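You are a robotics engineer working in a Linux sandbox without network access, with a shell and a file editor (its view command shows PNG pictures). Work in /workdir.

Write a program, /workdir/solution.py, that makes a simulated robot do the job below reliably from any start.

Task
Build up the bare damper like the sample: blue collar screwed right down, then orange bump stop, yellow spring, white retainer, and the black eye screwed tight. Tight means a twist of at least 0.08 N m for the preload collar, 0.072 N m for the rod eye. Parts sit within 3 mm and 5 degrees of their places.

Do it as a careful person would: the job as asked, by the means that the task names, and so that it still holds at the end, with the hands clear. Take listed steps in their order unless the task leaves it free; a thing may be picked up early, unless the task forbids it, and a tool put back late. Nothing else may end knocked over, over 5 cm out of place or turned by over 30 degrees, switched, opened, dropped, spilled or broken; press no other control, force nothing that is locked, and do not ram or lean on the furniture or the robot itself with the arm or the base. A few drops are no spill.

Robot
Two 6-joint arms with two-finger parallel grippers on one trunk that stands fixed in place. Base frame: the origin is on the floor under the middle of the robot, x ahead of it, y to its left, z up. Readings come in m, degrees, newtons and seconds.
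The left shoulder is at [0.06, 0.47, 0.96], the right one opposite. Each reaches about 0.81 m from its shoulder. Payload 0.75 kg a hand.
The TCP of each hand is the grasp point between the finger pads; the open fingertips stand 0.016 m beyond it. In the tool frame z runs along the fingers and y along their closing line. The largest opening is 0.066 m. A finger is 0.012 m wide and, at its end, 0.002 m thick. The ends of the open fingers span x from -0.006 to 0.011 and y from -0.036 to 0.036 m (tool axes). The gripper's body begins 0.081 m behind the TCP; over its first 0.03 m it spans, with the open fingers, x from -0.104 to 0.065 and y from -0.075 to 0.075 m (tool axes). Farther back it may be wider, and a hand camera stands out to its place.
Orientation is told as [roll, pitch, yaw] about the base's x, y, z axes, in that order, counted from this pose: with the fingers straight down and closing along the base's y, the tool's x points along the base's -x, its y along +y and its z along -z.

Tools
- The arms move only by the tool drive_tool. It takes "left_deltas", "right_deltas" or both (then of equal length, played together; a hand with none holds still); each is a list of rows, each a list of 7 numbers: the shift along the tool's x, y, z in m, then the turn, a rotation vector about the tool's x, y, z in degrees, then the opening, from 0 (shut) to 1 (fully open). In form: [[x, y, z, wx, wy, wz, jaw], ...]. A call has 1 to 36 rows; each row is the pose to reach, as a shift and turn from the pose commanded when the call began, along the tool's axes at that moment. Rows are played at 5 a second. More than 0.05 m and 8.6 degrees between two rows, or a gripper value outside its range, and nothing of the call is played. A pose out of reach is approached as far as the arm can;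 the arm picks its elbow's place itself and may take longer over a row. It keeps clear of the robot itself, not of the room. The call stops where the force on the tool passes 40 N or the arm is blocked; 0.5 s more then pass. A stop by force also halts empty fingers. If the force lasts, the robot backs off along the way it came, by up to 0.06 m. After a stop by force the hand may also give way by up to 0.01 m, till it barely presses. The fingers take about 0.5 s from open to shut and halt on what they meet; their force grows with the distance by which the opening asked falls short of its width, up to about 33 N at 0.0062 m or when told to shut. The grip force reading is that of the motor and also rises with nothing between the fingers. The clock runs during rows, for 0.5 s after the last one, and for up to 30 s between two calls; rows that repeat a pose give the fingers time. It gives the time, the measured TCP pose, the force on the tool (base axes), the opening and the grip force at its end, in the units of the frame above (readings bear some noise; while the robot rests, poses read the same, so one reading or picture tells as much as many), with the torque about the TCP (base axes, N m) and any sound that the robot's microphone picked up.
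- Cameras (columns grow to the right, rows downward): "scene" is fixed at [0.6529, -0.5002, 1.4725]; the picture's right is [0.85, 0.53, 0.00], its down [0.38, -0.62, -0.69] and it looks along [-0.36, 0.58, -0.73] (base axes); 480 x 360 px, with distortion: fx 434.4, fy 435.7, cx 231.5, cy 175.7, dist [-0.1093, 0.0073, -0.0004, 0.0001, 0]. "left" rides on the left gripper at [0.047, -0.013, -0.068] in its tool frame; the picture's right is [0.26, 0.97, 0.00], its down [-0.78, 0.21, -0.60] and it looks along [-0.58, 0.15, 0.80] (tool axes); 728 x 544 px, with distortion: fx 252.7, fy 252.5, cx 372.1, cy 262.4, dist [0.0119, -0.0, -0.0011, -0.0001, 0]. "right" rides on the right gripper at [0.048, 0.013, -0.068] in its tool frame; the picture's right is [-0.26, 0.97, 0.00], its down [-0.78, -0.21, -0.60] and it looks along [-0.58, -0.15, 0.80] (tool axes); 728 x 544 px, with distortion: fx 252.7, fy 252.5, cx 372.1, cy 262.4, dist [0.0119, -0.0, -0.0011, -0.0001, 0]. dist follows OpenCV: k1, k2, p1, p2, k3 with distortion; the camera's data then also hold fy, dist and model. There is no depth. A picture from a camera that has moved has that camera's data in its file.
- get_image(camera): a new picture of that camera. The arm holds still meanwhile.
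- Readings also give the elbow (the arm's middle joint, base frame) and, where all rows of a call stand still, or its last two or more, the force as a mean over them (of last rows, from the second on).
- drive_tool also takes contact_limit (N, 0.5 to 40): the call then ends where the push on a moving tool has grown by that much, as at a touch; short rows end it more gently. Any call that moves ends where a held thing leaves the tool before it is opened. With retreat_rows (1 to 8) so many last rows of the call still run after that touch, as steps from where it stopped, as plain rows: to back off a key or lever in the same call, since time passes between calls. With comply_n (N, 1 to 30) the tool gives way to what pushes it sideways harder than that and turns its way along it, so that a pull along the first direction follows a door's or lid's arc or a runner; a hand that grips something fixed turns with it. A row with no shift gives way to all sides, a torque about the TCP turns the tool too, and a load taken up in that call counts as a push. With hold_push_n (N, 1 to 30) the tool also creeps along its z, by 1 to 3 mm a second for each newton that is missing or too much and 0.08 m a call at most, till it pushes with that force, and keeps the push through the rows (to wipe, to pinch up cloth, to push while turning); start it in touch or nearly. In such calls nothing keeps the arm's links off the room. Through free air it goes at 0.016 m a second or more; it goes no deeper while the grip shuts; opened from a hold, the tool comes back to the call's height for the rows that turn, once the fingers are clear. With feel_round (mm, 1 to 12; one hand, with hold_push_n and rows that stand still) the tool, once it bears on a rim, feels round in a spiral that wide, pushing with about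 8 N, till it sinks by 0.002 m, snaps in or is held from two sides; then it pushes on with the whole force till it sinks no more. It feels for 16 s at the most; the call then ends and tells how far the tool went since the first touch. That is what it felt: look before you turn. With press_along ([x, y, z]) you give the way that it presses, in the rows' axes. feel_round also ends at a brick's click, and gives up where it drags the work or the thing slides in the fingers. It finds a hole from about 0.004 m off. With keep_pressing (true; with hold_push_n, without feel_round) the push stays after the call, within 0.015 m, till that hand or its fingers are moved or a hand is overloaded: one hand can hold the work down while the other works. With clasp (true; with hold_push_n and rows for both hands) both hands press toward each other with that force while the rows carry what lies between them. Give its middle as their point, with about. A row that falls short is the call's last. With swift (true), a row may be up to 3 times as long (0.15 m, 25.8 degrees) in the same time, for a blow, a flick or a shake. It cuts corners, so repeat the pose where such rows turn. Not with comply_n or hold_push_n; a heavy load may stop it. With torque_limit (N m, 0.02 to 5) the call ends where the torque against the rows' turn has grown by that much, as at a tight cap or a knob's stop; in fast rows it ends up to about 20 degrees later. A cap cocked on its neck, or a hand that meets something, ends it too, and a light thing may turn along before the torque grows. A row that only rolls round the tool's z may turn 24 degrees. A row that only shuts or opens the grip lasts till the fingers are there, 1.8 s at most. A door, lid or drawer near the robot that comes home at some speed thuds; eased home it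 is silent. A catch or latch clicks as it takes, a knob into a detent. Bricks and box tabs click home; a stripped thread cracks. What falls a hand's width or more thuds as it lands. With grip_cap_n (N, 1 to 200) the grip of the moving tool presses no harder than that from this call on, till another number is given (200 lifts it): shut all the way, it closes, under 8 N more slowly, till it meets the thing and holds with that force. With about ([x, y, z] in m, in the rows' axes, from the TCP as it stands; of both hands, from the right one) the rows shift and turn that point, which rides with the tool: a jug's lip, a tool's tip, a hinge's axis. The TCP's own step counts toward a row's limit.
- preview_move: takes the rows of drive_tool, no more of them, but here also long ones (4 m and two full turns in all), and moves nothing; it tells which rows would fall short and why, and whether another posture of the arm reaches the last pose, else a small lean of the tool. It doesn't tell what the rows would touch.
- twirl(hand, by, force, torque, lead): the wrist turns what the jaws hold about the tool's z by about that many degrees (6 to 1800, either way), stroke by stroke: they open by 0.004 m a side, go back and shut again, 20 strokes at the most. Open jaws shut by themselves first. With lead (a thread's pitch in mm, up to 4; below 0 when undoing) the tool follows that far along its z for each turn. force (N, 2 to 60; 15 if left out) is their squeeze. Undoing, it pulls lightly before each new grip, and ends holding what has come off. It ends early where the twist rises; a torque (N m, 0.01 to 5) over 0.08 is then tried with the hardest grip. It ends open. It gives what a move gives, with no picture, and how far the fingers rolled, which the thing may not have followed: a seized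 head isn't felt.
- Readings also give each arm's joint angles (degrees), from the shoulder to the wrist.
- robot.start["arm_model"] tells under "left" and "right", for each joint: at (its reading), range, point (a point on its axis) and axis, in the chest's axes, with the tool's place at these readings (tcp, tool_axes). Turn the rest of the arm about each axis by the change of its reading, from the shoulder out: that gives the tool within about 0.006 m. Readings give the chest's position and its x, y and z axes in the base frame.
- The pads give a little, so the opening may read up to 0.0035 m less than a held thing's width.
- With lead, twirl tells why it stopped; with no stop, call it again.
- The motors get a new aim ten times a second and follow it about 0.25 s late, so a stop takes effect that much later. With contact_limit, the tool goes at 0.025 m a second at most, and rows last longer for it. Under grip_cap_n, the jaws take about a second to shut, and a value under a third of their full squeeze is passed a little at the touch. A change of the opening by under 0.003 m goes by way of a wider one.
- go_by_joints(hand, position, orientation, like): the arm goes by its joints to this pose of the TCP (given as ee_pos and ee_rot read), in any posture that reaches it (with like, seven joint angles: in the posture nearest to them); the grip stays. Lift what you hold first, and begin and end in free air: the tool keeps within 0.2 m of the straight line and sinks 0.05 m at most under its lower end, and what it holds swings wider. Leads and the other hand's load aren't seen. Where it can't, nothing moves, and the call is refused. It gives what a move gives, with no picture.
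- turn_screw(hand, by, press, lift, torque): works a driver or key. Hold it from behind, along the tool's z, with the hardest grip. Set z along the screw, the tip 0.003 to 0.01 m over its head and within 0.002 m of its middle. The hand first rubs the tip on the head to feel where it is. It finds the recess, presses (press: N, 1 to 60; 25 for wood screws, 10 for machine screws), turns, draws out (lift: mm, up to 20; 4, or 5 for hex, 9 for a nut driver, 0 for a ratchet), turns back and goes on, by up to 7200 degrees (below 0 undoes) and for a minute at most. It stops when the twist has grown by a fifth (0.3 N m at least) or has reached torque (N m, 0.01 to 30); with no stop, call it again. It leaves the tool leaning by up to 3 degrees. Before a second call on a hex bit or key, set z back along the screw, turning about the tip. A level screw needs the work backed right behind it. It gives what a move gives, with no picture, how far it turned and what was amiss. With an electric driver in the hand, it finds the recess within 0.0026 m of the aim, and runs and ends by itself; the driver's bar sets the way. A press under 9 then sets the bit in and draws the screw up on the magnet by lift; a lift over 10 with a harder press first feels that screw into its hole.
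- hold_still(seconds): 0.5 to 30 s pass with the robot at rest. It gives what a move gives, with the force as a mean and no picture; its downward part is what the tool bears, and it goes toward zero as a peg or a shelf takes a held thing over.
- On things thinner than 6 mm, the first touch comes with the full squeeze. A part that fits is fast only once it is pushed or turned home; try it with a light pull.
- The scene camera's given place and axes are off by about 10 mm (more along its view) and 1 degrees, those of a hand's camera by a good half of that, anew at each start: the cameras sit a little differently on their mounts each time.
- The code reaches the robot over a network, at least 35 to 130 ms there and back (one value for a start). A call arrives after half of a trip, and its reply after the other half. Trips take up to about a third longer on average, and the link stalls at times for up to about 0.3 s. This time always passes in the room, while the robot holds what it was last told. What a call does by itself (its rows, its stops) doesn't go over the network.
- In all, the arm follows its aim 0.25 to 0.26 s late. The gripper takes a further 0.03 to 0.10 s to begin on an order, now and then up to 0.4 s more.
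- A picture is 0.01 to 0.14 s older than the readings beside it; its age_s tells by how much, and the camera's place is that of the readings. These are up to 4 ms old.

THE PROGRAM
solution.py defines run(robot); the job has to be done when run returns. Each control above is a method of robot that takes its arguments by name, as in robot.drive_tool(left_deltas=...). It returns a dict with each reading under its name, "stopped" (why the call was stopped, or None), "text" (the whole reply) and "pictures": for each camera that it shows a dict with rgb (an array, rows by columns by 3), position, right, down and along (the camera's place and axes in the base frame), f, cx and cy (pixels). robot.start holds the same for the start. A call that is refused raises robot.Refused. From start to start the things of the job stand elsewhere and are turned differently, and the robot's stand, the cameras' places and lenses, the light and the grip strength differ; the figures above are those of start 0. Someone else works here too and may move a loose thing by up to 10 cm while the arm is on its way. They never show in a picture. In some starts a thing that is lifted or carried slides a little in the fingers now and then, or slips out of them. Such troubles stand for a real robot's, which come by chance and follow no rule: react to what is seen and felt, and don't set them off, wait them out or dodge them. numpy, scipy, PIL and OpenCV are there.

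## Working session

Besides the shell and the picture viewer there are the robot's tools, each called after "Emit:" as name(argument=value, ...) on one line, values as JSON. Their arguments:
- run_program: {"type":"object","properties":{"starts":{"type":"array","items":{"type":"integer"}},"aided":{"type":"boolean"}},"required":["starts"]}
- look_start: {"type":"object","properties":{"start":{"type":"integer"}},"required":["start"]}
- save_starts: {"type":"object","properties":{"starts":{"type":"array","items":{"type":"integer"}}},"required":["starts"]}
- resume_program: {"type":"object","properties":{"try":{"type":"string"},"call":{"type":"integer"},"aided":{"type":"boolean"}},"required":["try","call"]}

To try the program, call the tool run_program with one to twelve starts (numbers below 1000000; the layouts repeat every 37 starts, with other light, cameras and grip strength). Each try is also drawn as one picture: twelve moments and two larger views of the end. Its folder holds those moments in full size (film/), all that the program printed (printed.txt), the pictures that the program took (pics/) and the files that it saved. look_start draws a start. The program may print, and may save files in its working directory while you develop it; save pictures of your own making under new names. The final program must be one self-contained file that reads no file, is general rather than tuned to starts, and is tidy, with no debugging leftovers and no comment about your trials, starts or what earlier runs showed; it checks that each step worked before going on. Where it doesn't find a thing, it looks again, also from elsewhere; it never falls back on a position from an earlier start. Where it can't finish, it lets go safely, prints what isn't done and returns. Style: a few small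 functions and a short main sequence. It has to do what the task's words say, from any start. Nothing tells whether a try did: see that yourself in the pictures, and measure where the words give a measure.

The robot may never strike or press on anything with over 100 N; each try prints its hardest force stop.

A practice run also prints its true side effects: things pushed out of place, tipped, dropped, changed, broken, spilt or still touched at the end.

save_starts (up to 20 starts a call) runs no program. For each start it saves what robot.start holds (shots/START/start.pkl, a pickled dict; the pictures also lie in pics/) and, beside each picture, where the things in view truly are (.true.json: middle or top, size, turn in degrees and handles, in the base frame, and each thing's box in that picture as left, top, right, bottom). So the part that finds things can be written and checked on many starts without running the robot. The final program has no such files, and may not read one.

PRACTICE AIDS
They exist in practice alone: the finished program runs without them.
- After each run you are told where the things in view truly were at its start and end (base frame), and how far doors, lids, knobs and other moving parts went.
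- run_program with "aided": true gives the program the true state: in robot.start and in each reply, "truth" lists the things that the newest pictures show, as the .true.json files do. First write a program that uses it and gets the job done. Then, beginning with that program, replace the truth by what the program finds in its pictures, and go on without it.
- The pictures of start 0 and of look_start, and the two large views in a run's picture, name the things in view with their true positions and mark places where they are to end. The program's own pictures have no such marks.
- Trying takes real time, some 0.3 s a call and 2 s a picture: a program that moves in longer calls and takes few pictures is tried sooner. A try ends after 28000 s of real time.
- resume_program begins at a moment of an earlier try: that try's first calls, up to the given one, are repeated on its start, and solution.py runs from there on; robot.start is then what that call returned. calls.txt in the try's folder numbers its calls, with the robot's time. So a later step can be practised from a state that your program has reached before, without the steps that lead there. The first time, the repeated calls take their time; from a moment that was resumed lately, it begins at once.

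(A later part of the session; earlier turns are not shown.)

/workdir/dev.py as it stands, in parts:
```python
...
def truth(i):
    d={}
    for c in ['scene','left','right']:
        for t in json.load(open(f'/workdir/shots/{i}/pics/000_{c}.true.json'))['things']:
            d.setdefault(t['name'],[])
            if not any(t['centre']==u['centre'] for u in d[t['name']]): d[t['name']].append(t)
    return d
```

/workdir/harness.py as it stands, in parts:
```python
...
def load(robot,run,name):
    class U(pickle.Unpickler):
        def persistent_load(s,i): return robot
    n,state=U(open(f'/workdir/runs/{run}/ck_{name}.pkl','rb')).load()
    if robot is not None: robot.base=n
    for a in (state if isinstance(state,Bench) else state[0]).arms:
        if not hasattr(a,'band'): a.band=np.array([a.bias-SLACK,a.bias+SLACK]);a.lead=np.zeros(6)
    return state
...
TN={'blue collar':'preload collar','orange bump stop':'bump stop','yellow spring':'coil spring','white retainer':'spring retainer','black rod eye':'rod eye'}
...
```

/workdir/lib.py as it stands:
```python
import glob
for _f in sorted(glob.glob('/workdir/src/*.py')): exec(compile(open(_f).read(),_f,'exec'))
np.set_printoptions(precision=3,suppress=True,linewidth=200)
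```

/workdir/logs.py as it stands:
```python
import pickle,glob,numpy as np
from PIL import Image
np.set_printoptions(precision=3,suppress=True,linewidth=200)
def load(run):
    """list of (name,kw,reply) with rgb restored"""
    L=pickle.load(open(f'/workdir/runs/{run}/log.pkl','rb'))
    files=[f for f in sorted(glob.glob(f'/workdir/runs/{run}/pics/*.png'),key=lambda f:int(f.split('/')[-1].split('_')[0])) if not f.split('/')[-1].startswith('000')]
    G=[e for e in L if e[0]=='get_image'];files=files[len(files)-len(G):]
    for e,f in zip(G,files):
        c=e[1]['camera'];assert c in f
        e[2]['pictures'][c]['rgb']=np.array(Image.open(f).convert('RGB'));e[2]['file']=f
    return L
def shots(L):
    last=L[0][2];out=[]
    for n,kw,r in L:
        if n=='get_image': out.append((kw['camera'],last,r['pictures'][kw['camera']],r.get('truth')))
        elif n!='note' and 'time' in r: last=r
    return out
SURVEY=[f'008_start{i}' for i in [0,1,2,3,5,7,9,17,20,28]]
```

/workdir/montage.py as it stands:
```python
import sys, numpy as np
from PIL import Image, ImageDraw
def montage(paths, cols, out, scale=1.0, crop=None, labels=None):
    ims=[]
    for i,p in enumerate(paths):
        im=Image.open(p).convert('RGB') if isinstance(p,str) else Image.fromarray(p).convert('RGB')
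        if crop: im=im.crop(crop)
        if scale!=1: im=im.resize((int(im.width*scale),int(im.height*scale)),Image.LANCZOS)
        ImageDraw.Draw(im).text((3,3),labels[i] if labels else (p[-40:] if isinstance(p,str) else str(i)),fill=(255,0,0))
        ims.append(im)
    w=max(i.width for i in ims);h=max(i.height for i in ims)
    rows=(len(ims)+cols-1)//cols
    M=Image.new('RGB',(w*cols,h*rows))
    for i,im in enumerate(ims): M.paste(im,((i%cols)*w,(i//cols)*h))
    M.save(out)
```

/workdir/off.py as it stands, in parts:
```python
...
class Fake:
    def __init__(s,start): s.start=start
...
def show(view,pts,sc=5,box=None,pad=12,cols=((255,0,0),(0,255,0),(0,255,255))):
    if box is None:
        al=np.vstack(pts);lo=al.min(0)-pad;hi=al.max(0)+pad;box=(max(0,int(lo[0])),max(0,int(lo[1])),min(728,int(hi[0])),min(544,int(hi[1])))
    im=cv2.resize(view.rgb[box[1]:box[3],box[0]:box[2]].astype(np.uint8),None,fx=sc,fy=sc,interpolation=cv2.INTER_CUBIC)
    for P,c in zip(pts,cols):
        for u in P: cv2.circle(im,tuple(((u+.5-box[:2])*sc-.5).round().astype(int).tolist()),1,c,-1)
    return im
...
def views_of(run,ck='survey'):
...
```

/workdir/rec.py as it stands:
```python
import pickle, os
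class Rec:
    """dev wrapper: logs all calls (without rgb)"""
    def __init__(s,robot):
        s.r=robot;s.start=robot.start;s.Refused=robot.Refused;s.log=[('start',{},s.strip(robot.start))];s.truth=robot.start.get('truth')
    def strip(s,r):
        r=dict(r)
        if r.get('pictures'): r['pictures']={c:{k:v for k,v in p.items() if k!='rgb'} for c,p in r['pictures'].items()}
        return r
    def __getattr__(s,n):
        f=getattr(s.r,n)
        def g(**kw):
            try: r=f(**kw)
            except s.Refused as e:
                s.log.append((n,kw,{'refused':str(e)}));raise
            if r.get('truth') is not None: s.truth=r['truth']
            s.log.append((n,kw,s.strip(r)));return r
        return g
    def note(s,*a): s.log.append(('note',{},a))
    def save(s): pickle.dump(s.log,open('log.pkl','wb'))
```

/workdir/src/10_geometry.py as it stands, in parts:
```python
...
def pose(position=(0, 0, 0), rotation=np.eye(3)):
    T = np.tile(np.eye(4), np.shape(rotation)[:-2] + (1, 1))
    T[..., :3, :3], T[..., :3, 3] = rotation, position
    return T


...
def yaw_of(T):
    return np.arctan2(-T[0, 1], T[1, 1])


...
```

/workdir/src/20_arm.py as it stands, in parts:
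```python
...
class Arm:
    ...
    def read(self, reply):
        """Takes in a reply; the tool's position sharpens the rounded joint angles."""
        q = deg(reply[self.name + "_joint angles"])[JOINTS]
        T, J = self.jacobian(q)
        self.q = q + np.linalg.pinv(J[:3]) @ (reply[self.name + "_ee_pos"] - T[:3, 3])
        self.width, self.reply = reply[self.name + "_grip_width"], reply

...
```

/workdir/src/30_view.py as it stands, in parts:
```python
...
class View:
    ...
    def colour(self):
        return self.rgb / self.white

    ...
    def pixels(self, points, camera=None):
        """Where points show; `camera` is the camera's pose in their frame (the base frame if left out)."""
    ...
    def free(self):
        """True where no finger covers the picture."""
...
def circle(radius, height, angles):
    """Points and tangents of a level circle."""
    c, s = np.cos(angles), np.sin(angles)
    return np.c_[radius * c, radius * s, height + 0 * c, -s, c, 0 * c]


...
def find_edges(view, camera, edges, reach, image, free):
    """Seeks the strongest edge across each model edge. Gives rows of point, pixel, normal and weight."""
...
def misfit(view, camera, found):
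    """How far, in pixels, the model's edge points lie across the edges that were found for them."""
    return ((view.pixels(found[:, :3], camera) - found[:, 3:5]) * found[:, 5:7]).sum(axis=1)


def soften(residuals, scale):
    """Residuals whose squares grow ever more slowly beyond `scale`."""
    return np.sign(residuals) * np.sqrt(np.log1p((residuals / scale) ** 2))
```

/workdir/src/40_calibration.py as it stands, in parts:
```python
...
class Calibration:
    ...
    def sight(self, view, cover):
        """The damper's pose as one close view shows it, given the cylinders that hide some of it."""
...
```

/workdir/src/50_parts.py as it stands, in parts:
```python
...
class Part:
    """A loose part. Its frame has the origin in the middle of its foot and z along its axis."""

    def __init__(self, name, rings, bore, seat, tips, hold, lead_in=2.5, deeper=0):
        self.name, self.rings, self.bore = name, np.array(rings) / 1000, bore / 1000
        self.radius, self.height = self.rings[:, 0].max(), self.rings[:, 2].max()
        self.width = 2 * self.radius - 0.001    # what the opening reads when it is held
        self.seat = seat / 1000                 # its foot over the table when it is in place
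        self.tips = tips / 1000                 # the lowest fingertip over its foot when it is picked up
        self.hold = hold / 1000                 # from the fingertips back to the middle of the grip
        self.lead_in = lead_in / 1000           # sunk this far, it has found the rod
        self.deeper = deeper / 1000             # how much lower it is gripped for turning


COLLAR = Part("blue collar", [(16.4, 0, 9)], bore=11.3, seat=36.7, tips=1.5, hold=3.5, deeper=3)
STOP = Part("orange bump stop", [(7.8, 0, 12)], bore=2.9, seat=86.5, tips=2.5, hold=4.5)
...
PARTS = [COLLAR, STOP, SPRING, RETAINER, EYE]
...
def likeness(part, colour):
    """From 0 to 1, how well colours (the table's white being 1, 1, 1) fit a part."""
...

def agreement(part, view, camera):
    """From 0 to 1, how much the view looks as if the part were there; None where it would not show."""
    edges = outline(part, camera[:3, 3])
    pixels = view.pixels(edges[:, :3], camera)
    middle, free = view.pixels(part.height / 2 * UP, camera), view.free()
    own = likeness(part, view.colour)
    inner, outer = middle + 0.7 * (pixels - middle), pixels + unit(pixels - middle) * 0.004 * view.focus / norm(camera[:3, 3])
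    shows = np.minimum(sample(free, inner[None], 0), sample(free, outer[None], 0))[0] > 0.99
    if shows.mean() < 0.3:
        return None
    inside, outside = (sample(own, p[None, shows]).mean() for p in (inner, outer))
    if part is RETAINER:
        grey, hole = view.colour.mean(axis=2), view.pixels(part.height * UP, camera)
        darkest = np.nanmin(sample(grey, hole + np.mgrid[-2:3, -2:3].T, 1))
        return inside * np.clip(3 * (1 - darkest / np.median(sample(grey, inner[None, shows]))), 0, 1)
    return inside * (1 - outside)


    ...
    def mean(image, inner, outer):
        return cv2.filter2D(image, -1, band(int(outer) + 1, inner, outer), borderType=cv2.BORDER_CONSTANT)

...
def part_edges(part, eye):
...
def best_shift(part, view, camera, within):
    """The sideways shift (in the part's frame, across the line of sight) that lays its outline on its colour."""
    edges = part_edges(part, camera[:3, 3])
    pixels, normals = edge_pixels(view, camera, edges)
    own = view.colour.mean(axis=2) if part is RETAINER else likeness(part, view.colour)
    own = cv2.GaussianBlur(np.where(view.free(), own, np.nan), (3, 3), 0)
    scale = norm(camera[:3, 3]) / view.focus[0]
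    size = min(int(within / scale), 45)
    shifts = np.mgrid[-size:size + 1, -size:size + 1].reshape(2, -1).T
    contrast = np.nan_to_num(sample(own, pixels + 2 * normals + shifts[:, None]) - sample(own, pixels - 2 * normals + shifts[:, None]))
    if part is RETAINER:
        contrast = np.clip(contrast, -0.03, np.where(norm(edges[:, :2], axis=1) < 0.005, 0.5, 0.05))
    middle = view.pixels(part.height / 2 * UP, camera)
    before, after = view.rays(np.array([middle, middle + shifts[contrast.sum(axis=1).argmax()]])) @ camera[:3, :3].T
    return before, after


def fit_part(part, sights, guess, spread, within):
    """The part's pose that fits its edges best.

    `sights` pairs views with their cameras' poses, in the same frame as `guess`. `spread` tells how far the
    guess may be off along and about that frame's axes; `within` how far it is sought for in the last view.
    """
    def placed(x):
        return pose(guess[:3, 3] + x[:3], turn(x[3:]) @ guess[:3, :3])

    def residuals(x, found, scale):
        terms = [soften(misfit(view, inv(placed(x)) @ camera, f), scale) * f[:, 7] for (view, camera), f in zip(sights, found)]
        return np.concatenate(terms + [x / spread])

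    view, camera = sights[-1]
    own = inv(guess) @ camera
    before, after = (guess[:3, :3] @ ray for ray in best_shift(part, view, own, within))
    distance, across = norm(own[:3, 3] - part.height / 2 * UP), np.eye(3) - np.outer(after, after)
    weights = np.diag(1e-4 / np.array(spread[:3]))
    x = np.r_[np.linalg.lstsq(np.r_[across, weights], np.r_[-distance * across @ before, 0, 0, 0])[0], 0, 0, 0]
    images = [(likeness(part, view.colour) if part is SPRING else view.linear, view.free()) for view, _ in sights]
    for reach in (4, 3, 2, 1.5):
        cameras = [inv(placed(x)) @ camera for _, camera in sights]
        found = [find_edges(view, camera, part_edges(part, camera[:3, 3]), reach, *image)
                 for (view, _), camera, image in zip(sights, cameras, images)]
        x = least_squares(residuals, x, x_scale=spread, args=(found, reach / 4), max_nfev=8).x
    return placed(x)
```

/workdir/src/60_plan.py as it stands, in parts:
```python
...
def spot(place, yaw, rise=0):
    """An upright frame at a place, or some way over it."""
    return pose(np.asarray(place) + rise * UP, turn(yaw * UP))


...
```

View /workdir/view/m1.png

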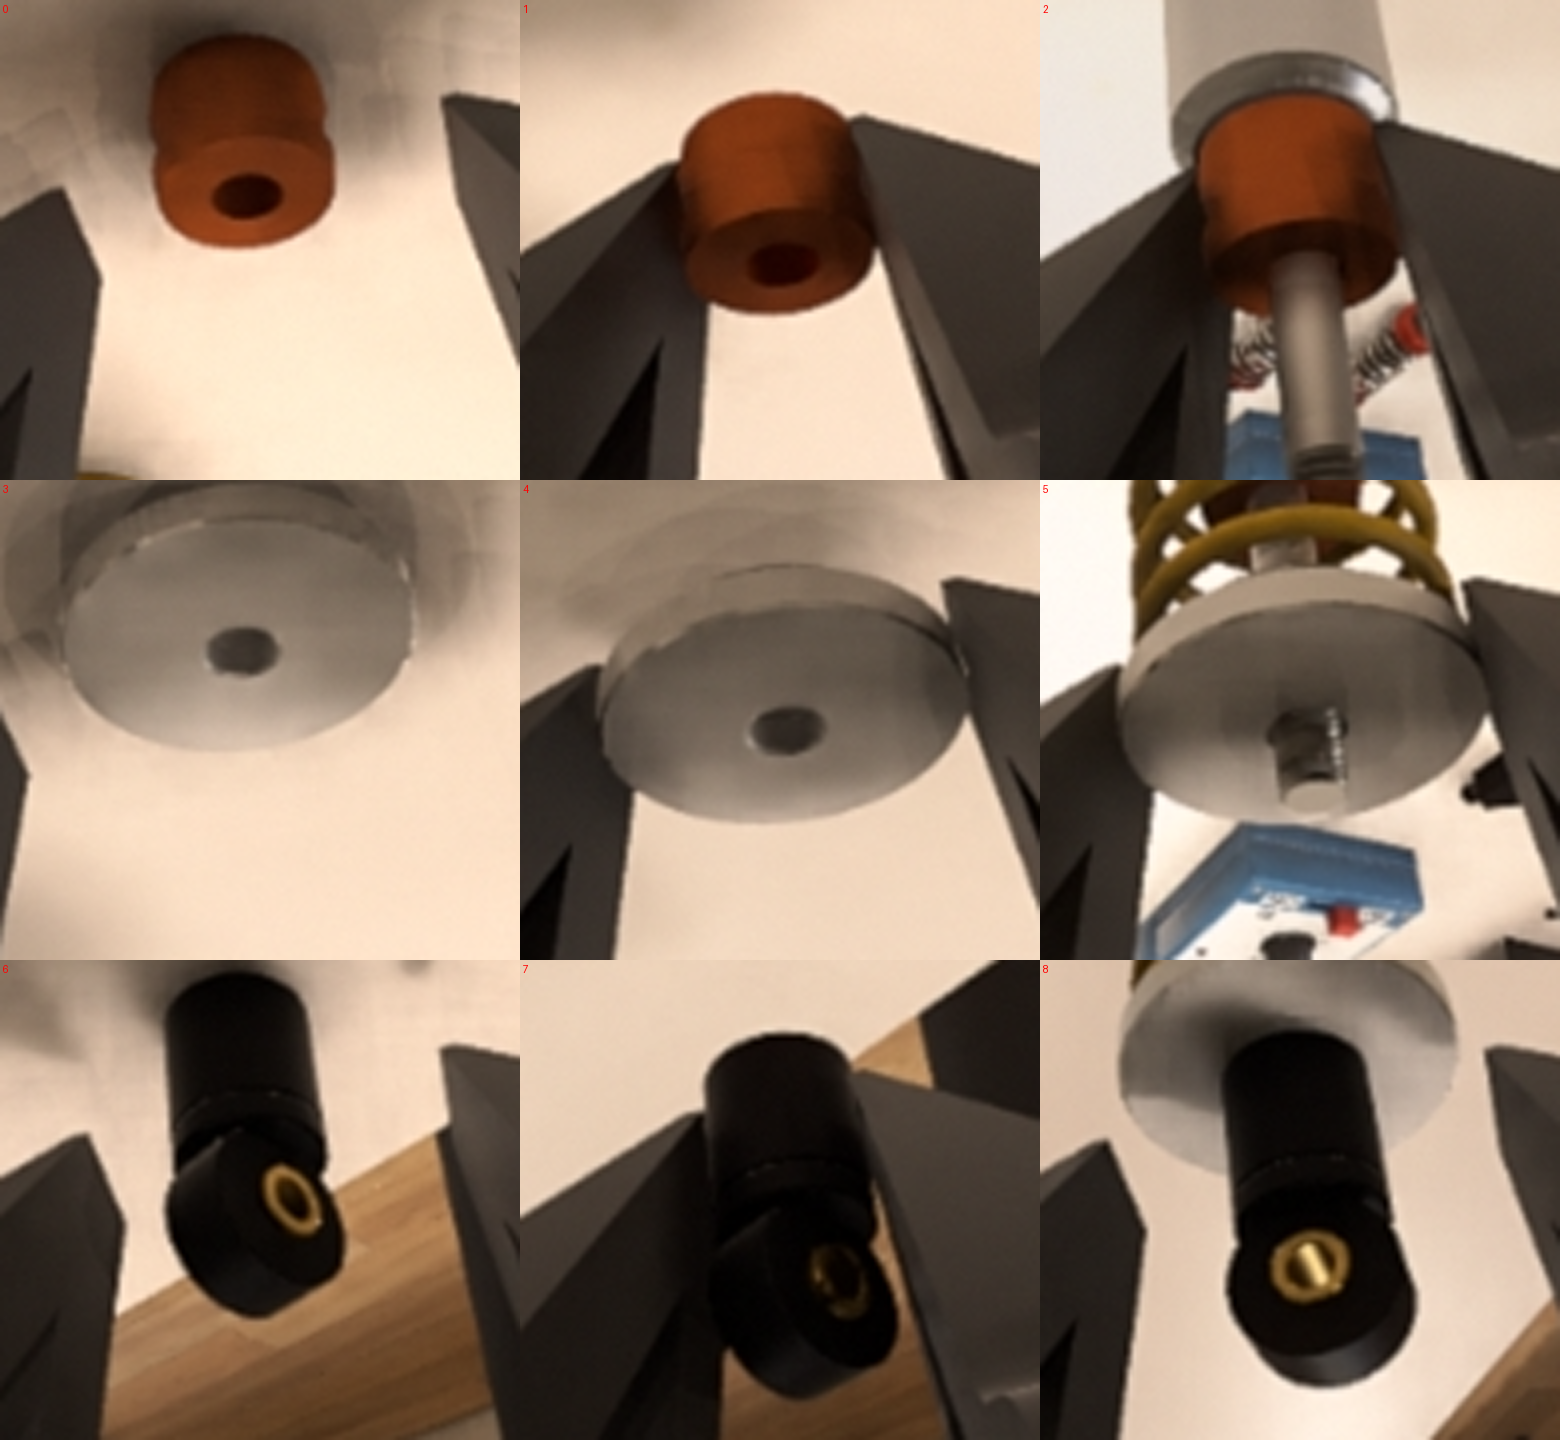

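```bash
cd /workdir; cat > t_dims.py <<'E'
from harness import *
from off import *
import re
data={p:[] for p in PARTS}
for run in ('022_start5','022_start1','022_start2','022_start3'):
    b,vs=views_of(run)
    for part in PARTS:
        try: bb,h=load(None,run,'picked_'+part.name.split()[-1])
        except FileNotFoundError: continue
        n=pickle.load(open(f'runs/{run}/ck_picked_{part.name.split()[-1]}.pkl','rb')) if 0 else None
        m=int(re.search(r'picked_'+part.name.split()[-1]+r' call (\d+)',open(f'runs/{run}/printed.txt').read()).group(1))
        i=[k for k,v in enumerate(vs) if v.n==m][0]
        data[part].append((vs[i-3:i],vs[i],vs[i+1],bb.places[part],h.seat))
def fitdims(part,make,x0):
    sets=[]
    for tv,v1,v2,place,seat in data[part]:
        s=[(v,v.camera) for v in tv];sets.append([s,fit_part(part,s,pose(place),ON_TABLE,0.008),np.array([.01,.01,.001,1e-4,1e-4,1e-4])])
    x=np.array(x0,float)
    for it in range(4):
        make(x);found=[]
        for s,T,_ in sets:
            for v,c in s:
                cam=inv(T)@c;e=part_edges(part,cam[:3,3]);found.append(find_edges(v,cam,e,2.5,v.linear,v.free()))
        rings0=part.rings.copy();bore0=part.bore;h0=part.height
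        def res(z):
            make(z[:len(x)]);out=[];k=0
            for j,(s,T,sp) in enumerate(sets):
                d=z[len(x)+3*j:len(x)+3*j+3]/1000;TT=pose(d)@T
                out.append([(TT[2,3]-TABLE)/0.001])
                for v,c in s:
                    f=found[k].copy();k+=1
                    r=norm(f[:,:2],axis=1);zz=f[:,2].copy()
                    for (r0,l0,u0),(r1,l1,u1) in zip(rings0,part.rings):
                        m=(abs(r-r0)<1e-6)&(zz>l0-1e-6)&(zz<u0+1e-6)
                        f[m,:2]*=r1/r0;f[m,2]=l1+(zz[m]-l0)*(u1-l1)/(u0-l0)
                    m=abs(r-bore0)<1e-6;f[m,:2]*=part.bore/bore0;f[m,2]=part.height
                    out.append(soften(misfit(v,inv(TT)@c,f),0.5)*f[:,7])
            return np.concatenate(out+[(z[:len(x)]-x0)/2])
        r=least_squares(res,np.r_[x,np.zeros(3*len(sets))],diff_step=None,x_scale=1);x=r.x[:len(x)]
        for j,S in enumerate(sets): S[1]=pose(r.x[len(x)+3*j:len(x)+3*j+3]/1000)@S[1]
        print(part.name,x.round(2),round(r.cost,1),[round((S[1][2,3]-TABLE)*1000,1) for S in sets])
    make(x)
    return [show(v,[v.pixels(part_edges(part,(inv(T)@c)[:3,3])[:,:3],inv(T)@c)],sc=4,pad=6) for s,T,_ in sets[:3] for v,c in s[1:]]
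def setp(part,rings,bore):
    part.rings=np.array(rings)/1000;part.bore=bore/1000;part.height=part.rings[:,2].max()
ims=fitdims(STOP,lambda x:setp(STOP,[(x[0],0,x[2]),(x[1],x[2],12)],x[3]),[7.9,7.2,7,2.9])
ims+=fitdims(RETAINER,lambda x:setp(RETAINER,[(11.5,0,x[1]),(x[0],x[1],9)],x[2]),[15.5,5.5,3.1])
ims+=fitdims(COLLAR,lambda x:setp(COLLAR,[(x[0],0,x[2])],x[1]),[16.4,11.3,9])
ims+=fitdims(EYE,lambda x:setp(EYE,[(x[0],0,16),(6.9,16,30)],3),[7.0])
montage(ims,6,'view/m1.png')
E
python t_dims.py; python - <<'E'
import json,glob
for f in glob.glob('/workdir/shots/0/pics/*.true.json')[:3]:
    T=json.load(open(f));T=T if isinstance(T,list) else T.get('things',T)
    for t in T:
        if t['name'] in('bump stop','coil spring','spring retainer','preload collar','rod eye'): print(t)
    break
E
```

```text
orange bump stop [8.1  7.92 9.22 3.24] 109.9 [np.float64(-0.9), np.float64(0.9), np.float64(-0.5), np.float64(0.3)]
orange bump stop [ 8.12  8.01 10.59  3.24] 141.0 [np.float64(-0.9), np.float64(0.9), np.float64(-0.6), np.float64(0.3)]
orange bump stop [ 8.14  7.99 10.82  3.24] 140.2 [np.float64(-0.9), np.float64(0.9), np.float64(-0.6), np.float64(0.3)]
orange bump stop [ 8.15  7.99 11.06  3.24] 141.6 [np.float64(-0.9), np.float64(0.9), np.float64(-0.6), np.float64(0.2)]
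white retainer [15.83  5.49  3.39] 122.9 [np.float64(-0.9), np.float64(-0.5), np.float64(-0.9)]
white retainer [15.84  5.46  3.39] 114.5 [np.float64(-0.9), np.float64(-0.5), np.float64(-0.9)]
white retainer [15.84  5.46  3.39] 114.7 [np.float64(-0.9), np.float64(-0.5), np.float64(-0.9)]
white retainer [15.84  5.46  3.39] 114.6 [np.float64(-0.9), np.float64(-0.5), np.float64(-0.9)]
blue collar [16.86 11.21  8.55] 96.7 [np.float64(-0.5), np.float64(0.8), np.float64(-0.3), np.float64(-0.2)]
blue collar [16.9  11.2   8.48] 86.2 [np.float64(-0.5), np.float64(0.9), np.float64(-0.3), np.float64(-0.2)]
blue collar [16.9  11.2   8.48] 86.3 [np.float64(-0.5), np.float64(0.9), np.float64(-0.3), np.float64(-0.2)]
blue collar [16.9  11.2   8.48] 86.3 [np.float64(-0.5), np.float64(0.9), np.float64(-0.3), np.float64(-0.2)]
black rod eye [6.94] 42.7 [np.float64(-0.3), np.float64(0.6), np.float64(-0.0)]
black rod eye [6.94] 42.5 [np.float64(-0.3), np.float64(0.6), np.float64(-0.0)]
black rod eye [6.94] 42.5 [np.float64(-0.3), np.float64(0.6), np.float64(-0.0)]
black rod eye [6.94] 42.5 [np.float64(-0.3), np.float64(0.6), np.float64(-0.0)]
{'name': 'bump stop', 'centre': [0.316, 0.022, 0.756], 'size': [0.016, 0.016, 0.012], 'yaw': -69.0, 'tilt': 0, 'foot_top_z': [0.75, 0.762], 'box': [222, 198, 230, 208]}
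{'name': 'coil spring', 'centre': [0.354, 0.153, 0.787], 'size': [0.029, 0.029, 0.074], 'yaw': -109.0, 'tilt': 0, 'foot_top_z': [0.75, 0.824], 'box': [264, 147, 279, 179]}
{'name': 'spring retainer', 'centre': [0.524, -0.143, 0.754], 'size': [0.031, 0.031, 0.009], 'yaw': -100.0, 'tilt': 0, 'foot_top_z': [0.75, 0.759], 'box': [265, 300, 283, 318]}
{'name': 'preload collar', 'centre': [0.384, 0.054, 0.754], 'size': [0.033, 0.033, 0.009], 'yaw': -77.0, 'tilt': 0, 'foot_top_z': [0.75, 0.759], 'box': [253, 200, 269, 214]}
{'name': 'rod eye', 'centre': [0.415, -0.05, 0.765], 'size': [0.014, 0.014, 0.03], 'yaw': 19.0, 'tilt': 0, 'foot_top_z': [0.75, 0.78], 'box': [244, 238, 252, 251]}
```

View /workdir/view/m1.png

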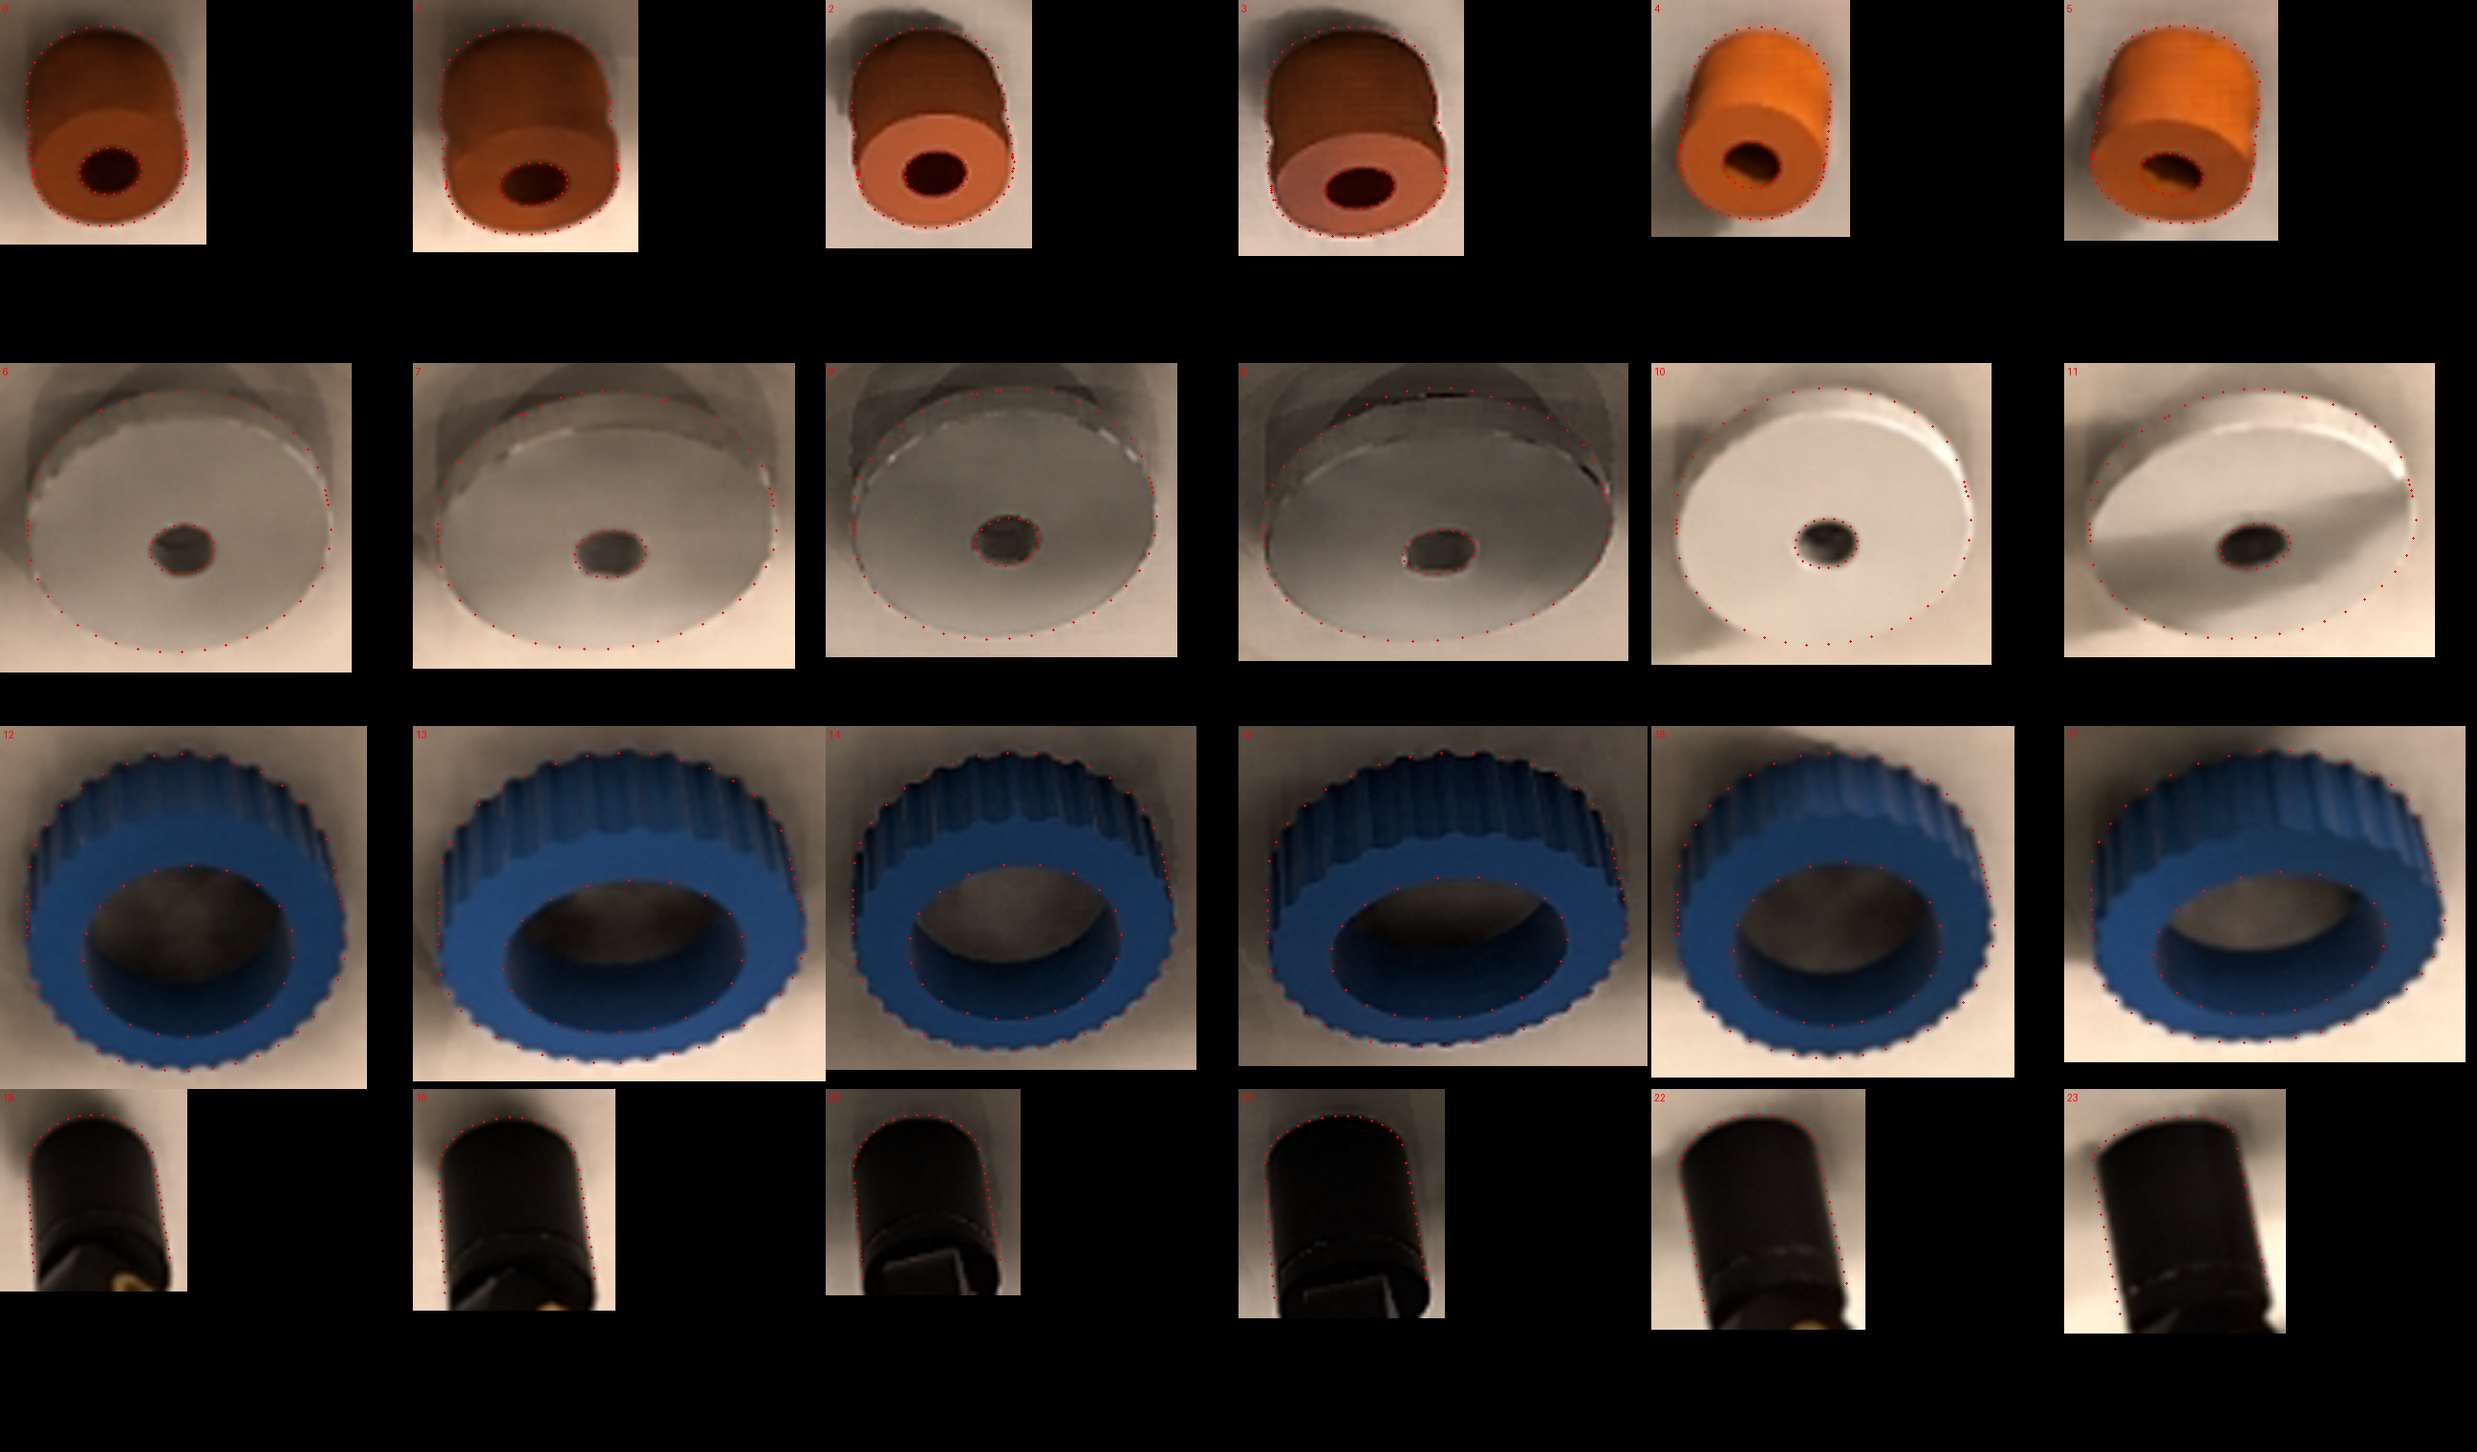

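```bash
cd /workdir; cat t_find.py; cat t_plan.py | head -40; python - <<'E'
import pickle,numpy as np
L=pickle.load(open('/workdir/runs/022_start0/log.pkl','rb'))
m=L[0][2]['arm_model']['right'];print(m['range'])
E
```

```text
from off import *
O=pickle.load(open('cal.pkl','rb'))
NAMES=dict(zip(PARTS,['preload collar','bump stop','coil spring','spring retainer','rod eye']))
for run in logs.SURVEY:
    L,arms,vs=replay(run)
    for a,e in zip(arms,O[run][0]): a.errors=e
    T={t['name']:t for v in vs for t in v.truth}
    for sub in (vs,[vs[i] for i in (1,3,9,11)]):
      o=[];top=top_view(sub,GRID,.009)
      for p in PARTS:
        R=rank_places(p,sub,top,O[run][1]);d=[norm(r[1][:2,3]-T[NAMES[p]]['centre'][:2]) for r in R]
        g=[(r[0],e) for r,e in zip(R,d) if e<.025] or [(0,1)];b=[r for r,e in zip(R,d) if e>=.025] or [(0,np.eye(4))]
        o.append('%.2f/%.2f e%2d %s'%(g[0][0],b[0][0],1000*g[0][1],'!'+str(b[0][1][:2,3].round(2)) if b[0][0]>.6*g[0][0] else ''))
      print(run[4:].ljust(8),' | '.join(o))
from off import *
import dev
s=pickle.load(open('shots/0/start.pkl','rb'));R=Fake(s)
NAMES=dict(zip(PARTS,['preload collar','bump stop','coil spring','spring retainer','rod eye']))
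def bench(i):
    T=dev.truth(i);B=Bench(R);C=Calibration.__new__(Calibration);B.calibration=C
    import json
    rotd=i in (0,13,22,29,17);a=np.pi/4*rotd;Rz=turn(a*UP)[:2,:2]
    for n,off in [('tester knob',(-.2355,-.145)),('tester switch',(-.205,-.15)),('servo tester',(-.2465,-.145))]:
        if n in T: d=np.array(T[n][0]['centre'][:2])+Rz@off;break
    else: return None
    C.stands=np.array([[*d,a],[*(d+Rz@(.025,-.175)),a]]);C.covers=[[],[BUILT]]
    if any(NAMES[p] not in T for p in PARTS): return None
    B.places={p:np.r_[T[NAMES[p]][0]['centre'][:2],TABLE] for p in PARTS}
    B.clutter=np.array([[*(d+Rz@o),r,.055] for o,r in [((.14,-.095),.05),((.145,-.2),.05),((.14,.09),.02),((.14,.125),.02),((.133,.178),.016),((.133,.226),.016)]])
    return B
if __name__=='__main__':
  for i in range(37):
    B=bench(i)
    if B is None: print(i,'?');continue
    o=[];t0=time.time()
    for p in PARTS:
        c,arm,lean,yaw,yaws=B.plan(p)
        o.append('%4.1f %s%2d %4d [%3d]'%(c,arm.name[0],lean,np.degrees(yaw-arm.heading(B.places[p])).round(),np.degrees(yaws[-1]-yaws[0]).round()))
        B.calibration.covers[0].append((p.radius,p.seat,p.seat+p.height));del B.places[p]
    print(str(i).ljust(2),B.foot[:2].round(2),' | '.join(o),round(time.time()-t0,1))
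[[-175.0, 175.0], [-104.0, 70.0], [0.0, 0.0], [2.0, 178.0], [-175.0, 175.0], [-105.0, 126.0], [-175.0, 175.0]]
```

```bash
cd /workdir; cp -r src /tmp/src_v1; python - <<'E'
s=open('src/50_parts.py').read()
a=s.index('COLLAR = Part(');b=s.index('PARTS = ')
s=s[:a]+'''COLLAR = Part("blue collar", [(16.7, 0, 8.8)], bore=11.2, seat=36.7, tips=1.5, hold=3.5, thread=4.3)
STOP = Part("orange bump stop", [(8, 0, 12)], bore=3.2, seat=88, tips=2.5, hold=4.5)
SPRING = Part("yellow spring", [(14.5, 0, 74)], bore=12, seat=45.7, tips=48, hold=10)
RETAINER = Part("white retainer", [(11.5, 0, 5.5), (15.6, 5.5, 9)], bore=3.3, seat=114.3, tips=2.5, hold=3.5)
EYE = Part("black rod eye", [(6.9, 0, 16), (6.9, 16, 30)], bore=3, seat=124, tips=5, hold=5, thread=4.2)
'''+s[b:]
a=s.index('    def __init__(self, name');b=s.index('COLLAR = Part(')
s=s[:a]+'''    def __init__(self, name, rings, bore, seat, tips, hold, thread=0):
        self.name, self.rings, self.bore = name, np.array(rings) / 1000, bore / 1000
        self.radius, self.height = self.rings[:, 0].max(), self.rings[:, 2].max()
        self.width = 2 * self.radius - 0.0007   # what the opening reads when it is held
        self.seat = seat / 1000                 # its foot over the table when it is in place
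        self.tips = tips / 1000                 # the lowest fingertip over its foot when it is picked up
        self.hold = hold / 1000                 # from the fingertips back to the middle of the grip
        self.thread = thread / 1000             # how far it is screwed down


'''+s[b:]
s=s.replace('''def agreement(part, view, camera):''','''def silhouette(part, view, camera, within):
    """Where the view shows the part, from 0 to 1; the gaps between the spring's coils are filled."""
    own = likeness(part, view.colour)
    if part is not SPRING:
        return own
    near, filled = np.zeros((2,) + own.shape, np.uint8)
    around = np.vstack([circle(part.radius + within, height, np.arange(16) * np.pi / 8)[:, :3]
                        for height in (-within, part.height + within)])
    cv2.fillConvexPoly(near, cv2.convexHull(view.pixels(around, camera).round().astype(np.int32)), 1)
    wire = cv2.morphologyEx(near * (own > 0.5), cv2.MORPH_OPEN, np.ones((2, 2)), anchor=(0, 0))
    if wire.sum() > 0.05 * near.sum():
        cv2.fillConvexPoly(filled, cv2.convexHull(cv2.findNonZero(wire)), 1)
    return filled.astype(np.float32)


def agreement(part, view, camera):''')
open('src/50_parts.py','w').write(s)
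E
cat > t_spring.py <<'E'
from harness import *
from off import *
import re
ims=[]
for run in ('022_start5','022_start1','022_start2','022_start3'):
    b,vs=views_of(run)
    txt=open(f'runs/{run}/printed.txt').read()
    m=int(re.search(r'picked_spring call (\d+)',txt).group(1));d=int(re.search(r'down_spring call (\d+)',txt).group(1))
    i=[k for k,v in enumerate(vs) if v.n==m][0];j=[k for k,v in enumerate(vs) if v.n==d+1][0]
    for v in [vs[i-3],vs[i-1],vs[i],vs[i+1],vs[j+1]]:
        r,g,bb=np.moveaxis(v.colour,-1,0);orange=(r-g)/(r+g+.1)
        raw=np.clip(np.minimum((g-bb)/(g+bb+.1)-.06,.28-1.5*orange)/.1,0,1)
        im=v.rgb.copy();im[raw>.5]=(255,0,255)
        ims.append(im[0:400,220:540])
montage(ims,10,'view/m1.png',scale=0.6)
E
python t_spring.py
```

```text
(no output)
```

View /workdir/view/m1.png

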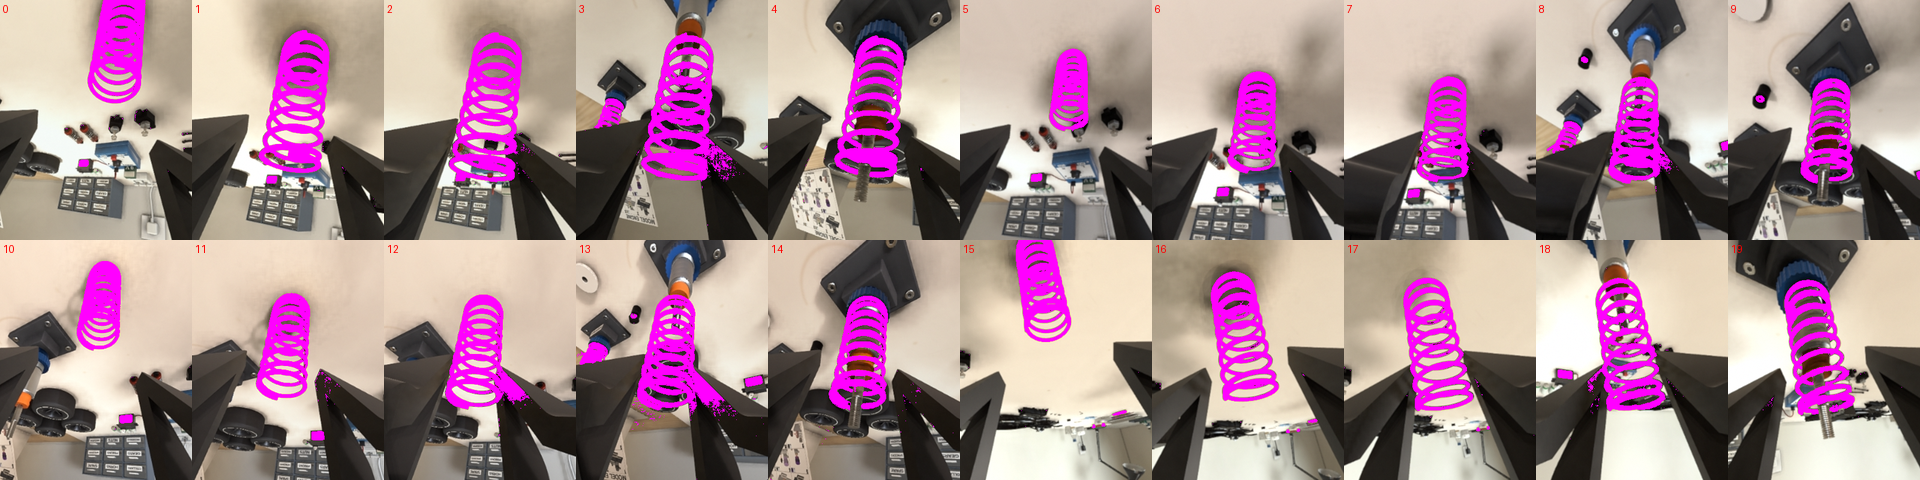

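```bash
cd /workdir; python - <<'E'
s=open('src/50_parts.py').read()
a=s.index('def silhouette(');b=s.index('def agreement(')
s=s[:a]+'''def spring_shape(view, camera, within):
    """A picture of the spring with the gaps between its coils filled, for a spring about where it is expected."""
    r, g, b = np.moveaxis(view.colour, -1, 0)
    near, filled = np.zeros((2,) + r.shape, np.uint8)
    around = np.vstack([circle(SPRING.radius + within, height, np.arange(16) * np.pi / 8)[:, :3]
                        for height in (-within, SPRING.height + within)])
    cv2.fillConvexPoly(near, cv2.convexHull(view.pixels(around, camera).round().astype(np.int32)), 1)
    labels, _ = ndimage.label(near & view.free() & (g - b > 0.27 * (g + b + 0.1)) & (r - g < 0.17 * (r + g + 0.1)),
                              np.ones((3, 3)))
    sizes = np.bincount(labels.ravel())[1:]
    if sizes.sum() > 0.05 * near.sum():
        wire = np.isin(labels, 1 + np.flatnonzero(sizes > 0.15 * sizes.max()))
        cv2.fillConvexPoly(filled, cv2.convexHull(cv2.findNonZero(wire.astype(np.uint8))), 1)
    return filled.astype(np.float32)


'''+s[b:]
s=s.replace('''    own = view.colour.mean(axis=2) if part is RETAINER else likeness(part, view.colour)
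''','''    own = view.colour.mean(axis=2) if part is RETAINER else likeness(part, view.colour)
    own = spring_shape(view, camera, within) if part is SPRING else own
''')
s=s.replace('''    images = [(likeness(part, view.colour) if part is SPRING else view.linear, view.free()) for view, _ in sights]
''','''    images = [(spring_shape(view, inv(placed(x)) @ camera, 0.004) if part is SPRING else view.linear, view.free())
              for view, camera in sights]
''')
open('src/50_parts.py','w').write(s)
E
cat > t_spring.py <<'E'
from harness import *
from off import *
import re
ims=[]
def ov(part,v,cam): return show(v,[v.pixels(part_edges(part,cam[:3,3])[:,:3],cam)],sc=1 if part is SPRING else 2,pad=12)
for run in ('022_start5','022_start1','022_start2','022_start3'):
  b,vs=views_of(run)
  txt=open(f'runs/{run}/printed.txt').read()
  print(run)
  for part in PARTS:
    nm=part.name.split()[-1]
    if 'done_'+nm not in txt: continue
    m=int(re.search(r'picked_'+nm+r' call (\d+)',txt).group(1));d=int(re.search(r'done_'+nm+r' call (\d+)',txt).group(1))
    i=[k for k,v in enumerate(vs) if v.n==m][0];j=[k for k,v in enumerate(vs) if v.n==d][0]-1
    place=pose(b.places[part]);o=[];ag=[]
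    for k,w in zip((3,2,1),(.012,.008,.005)):
        place=fit_part(part,[(v,v.camera) for v in vs[i-3:i-k+1]],place,ON_TABLE,w);o.append(((place[:3,3]-vs[i-3].truth[TN[part.name]]['centre']+part.height/2*UP)*1000).round(1))
        v=vs[i-k];ag.append(round(float(agreement(part,v,inv(place)@v.camera) or 0),2))
    if part is SPRING: ims.append(ov(part,v,inv(place)@v.camera))
    # tool at the grip
    L=logs.pickle.load(open(f'runs/{run}/log.pkl','rb'));L=[e for e in L[1:] if e[0]!='note'];arm=vs[i].arm;arm.read(L[m-3][2])
    seat=inv(arm.tool)@spot(place[:3,3],yaw_of(arm.tool));seat[1,3]=0
    hs=[]
    for v in vs[i:i+2]:
        seen=fit_part(part,[(v,v.mount)],seat,IN_HAND,.008);hs.append((gap(seen,seat)*1000).round(1)[[0,1,2,4]])
        if part is SPRING: ims.append(ov(part,v,inv(seen)@v.mount))
    v=vs[j];C=b.calibration;st=C.sight(v,[(part.radius,part.seat,part.seat+part.height)])
    on=fit_part(part,[(v,v.camera)],st@pose(part.seat*UP),[.001,.001,.004,1e-4,1e-4,1e-4],.008);t=v.truth[TN[part.name]]
    ims.append(ov(part,v,inv(on)@v.camera))
    print(' ',nm,o[0],o[2],ag,'| hand',*hs,'| on',((inv(st)@on)[:3,3]*1000-part.seat*1000*UP).round(1),'true',round((t['centre'][2]-TABLE-part.height/2-part.seat)*1000,1),t['tilt'],round(float(agreement(part,v,inv(on)@v.camera) or 0),2))
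    C.covers[0].append((part.radius,part.seat,part.seat+part.height))
montage(ims,8,'view/m1.png',scale=0.8)
E
python t_spring.py
```

```text
022_start5
  collar [-2.9  2.9  0.5] [-2.8  3.  -0.1] [1.0, 1.0, 1.0] | hand [-0.3 -0.2 -0.9  7.7] [-0.  0.  0.  0.] | on [ 0.1 -1.   0.2] true -0.1 0 0.68
  stop [-3.8  1.3 -0.3] [-3.6  1.6 -0.9] [1.0, 1.0, 1.0] | hand [-0.5 -0.5 -1.   1.6] [-0.6 -0.5 -1.4 -1.2] | on [-1.3 -0.7 -0.1] true -0.0 0 0.84
  spring [-3.1  3.3 -1.1] [-0.4  2.8 -2.5] [1.0, 0.84, 0.87] | hand [ -0.8   0.1  -1.  -54.3] [  -0.4    0.1   -1.  -100.3] | on [-1.4  1.6 -1.7] true 0.3 0 0.91
  retainer [-2.8  0.7  0.9] [-2.5  0.9  0.2] [1.0, 0.91, 0.63] | hand [-0.1 -0.3 -0.3 -5. ] [ 0.3  0.2 -1.   9.7] | on [-1.2  0.3  6.8] true 3.2 0 0.46
  eye [-1.4 -0.9  0.3] [-1.7 -0.8 -0.1] [0.89, 0.87, 0.81] | hand [-0.7  0.8  0.3 10.3] [-1.8 -0.1 -0.1 -3.7] | on [-0.7 -0.6 -0.2] true 0.0 0 0.9
022_start1
  collar [0.1 3.1 1. ] [-0.1  3.1  1.2] [1.0, 1.0, 1.0] | hand [ 0.  -0.  -0.3 -5.8] [-0.1  0.1  0.1 -6. ] | on [-0.  -0.4  0.8] true 0.9 0 0.65
  stop [-0.   1.7  1.4] [-0.2  2.   1. ] [1.0, 1.0, 1.0] | hand [-1.2  0.7 -0.9 -7.5] [ 0.6  0.2 -2.1 -7.4] | on [ 0.  0. -0.] true -0.0 0 0.81
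  spring [-0.5  2.7 -1.1] [ 1.9  1.2 -2.8] [0.99, 0.93, 0.96] | hand [-0.5 -0.4 -3.6 -4.2] [ -0.7  -0.1  -1.6 -46.6] | on [-1.1  2.6 -2.2] true 0.3 0 0.98
  retainer [0.9 2.4 1.8] [0.9 2.8 0.6] [0.74, 0.67, 0.39] | hand [ 0.7  0.6 -0.5 -3.2] [0. 0. 0. 0.] | on [0.2 0.3 7.8] true 5.2 6 0.5
  eye [1.9 2.7 0.3] [1.6 2.7 0.9] [0.73, 0.49, 0.49] | hand [ 0.9  0.   0.3 -0.1] [ 0.3  0.1  0.5 -2.7] | on [ 0.1 -0.6  0.2] true 0.0 0 0.7
022_start2
  collar [ 0.8 -4.5  0.3] [ 0.8 -4.5  0.1] [1.0, 1.0, 1.0] | hand [-1.2  0.7 -0.6  0. ] [-1.6  0.4 -0.2 -4.5] | on [-0.3 -0.5 -0.8] true -0.1 0 0.67
  stop [ 0.7 -3.9 -0.3] [ 0.7 -3.9 -0.3] [1.0, 1.0, 1.0] | hand [-1.6 -0.2 -0.2  0.3] [-1.7 -0.1  0.2 -1. ] | on [ 0.2 -0.6 -0.8] true -0.0 0 0.93
  spring [ 0.3 -3.9 -0.4] [ 0.3 -3.8 -0.4] [1.0, 0.92, 0.98] | hand [-1.9 -0.  -3.5 13.6] [ -2.2  -0.2  -0.6 -71.3] | on [-1.2 -0.  -2.1] true 0.3 0 0.94
  retainer [-2.7 -5.3  1.7] [-2.  -5.3  0.3] [1.0, 1.0, 0.94] | hand [-1.2 -0.2  0.3 10.6] [-0.4  1.  -1.2  0.1] | on [1.  0.5 4.2] true 5.2 6 0.58
022_start3
  collar [ 2.8 -5.6  1.4] [ 3.1 -5.7  0.3] [1.0, 1.0, 1.0] | hand [ 0.5 -0.8 -0.9  4.2] [ 0.7  0.1 -0.7  2.3] | on [ 0.1 -0.5  0.1] true 0.9 0 0.68
  stop [ 2.3 -4.3  0.2] [ 2.5 -4.5  0.3] [1.0, 1.0, 1.0] | hand [-1.3  0.1  1.   2.2] [-1.2  0.2  0.6  8.3] | on [-1.2 -0.8  0.5] true -0.0 0 0.86
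  spring [ 4.6 -4.5 -3.4] [ 4.7 -4.4 -3. ] [0.86, 0.84, 0.94] | hand [ -4.6  -0.2  -3.1 -14. ] [ -4.8  -0.4  -2.4 -57.2] | on [-2.   0.7 -1.1] true 0.3 0 0.86
```

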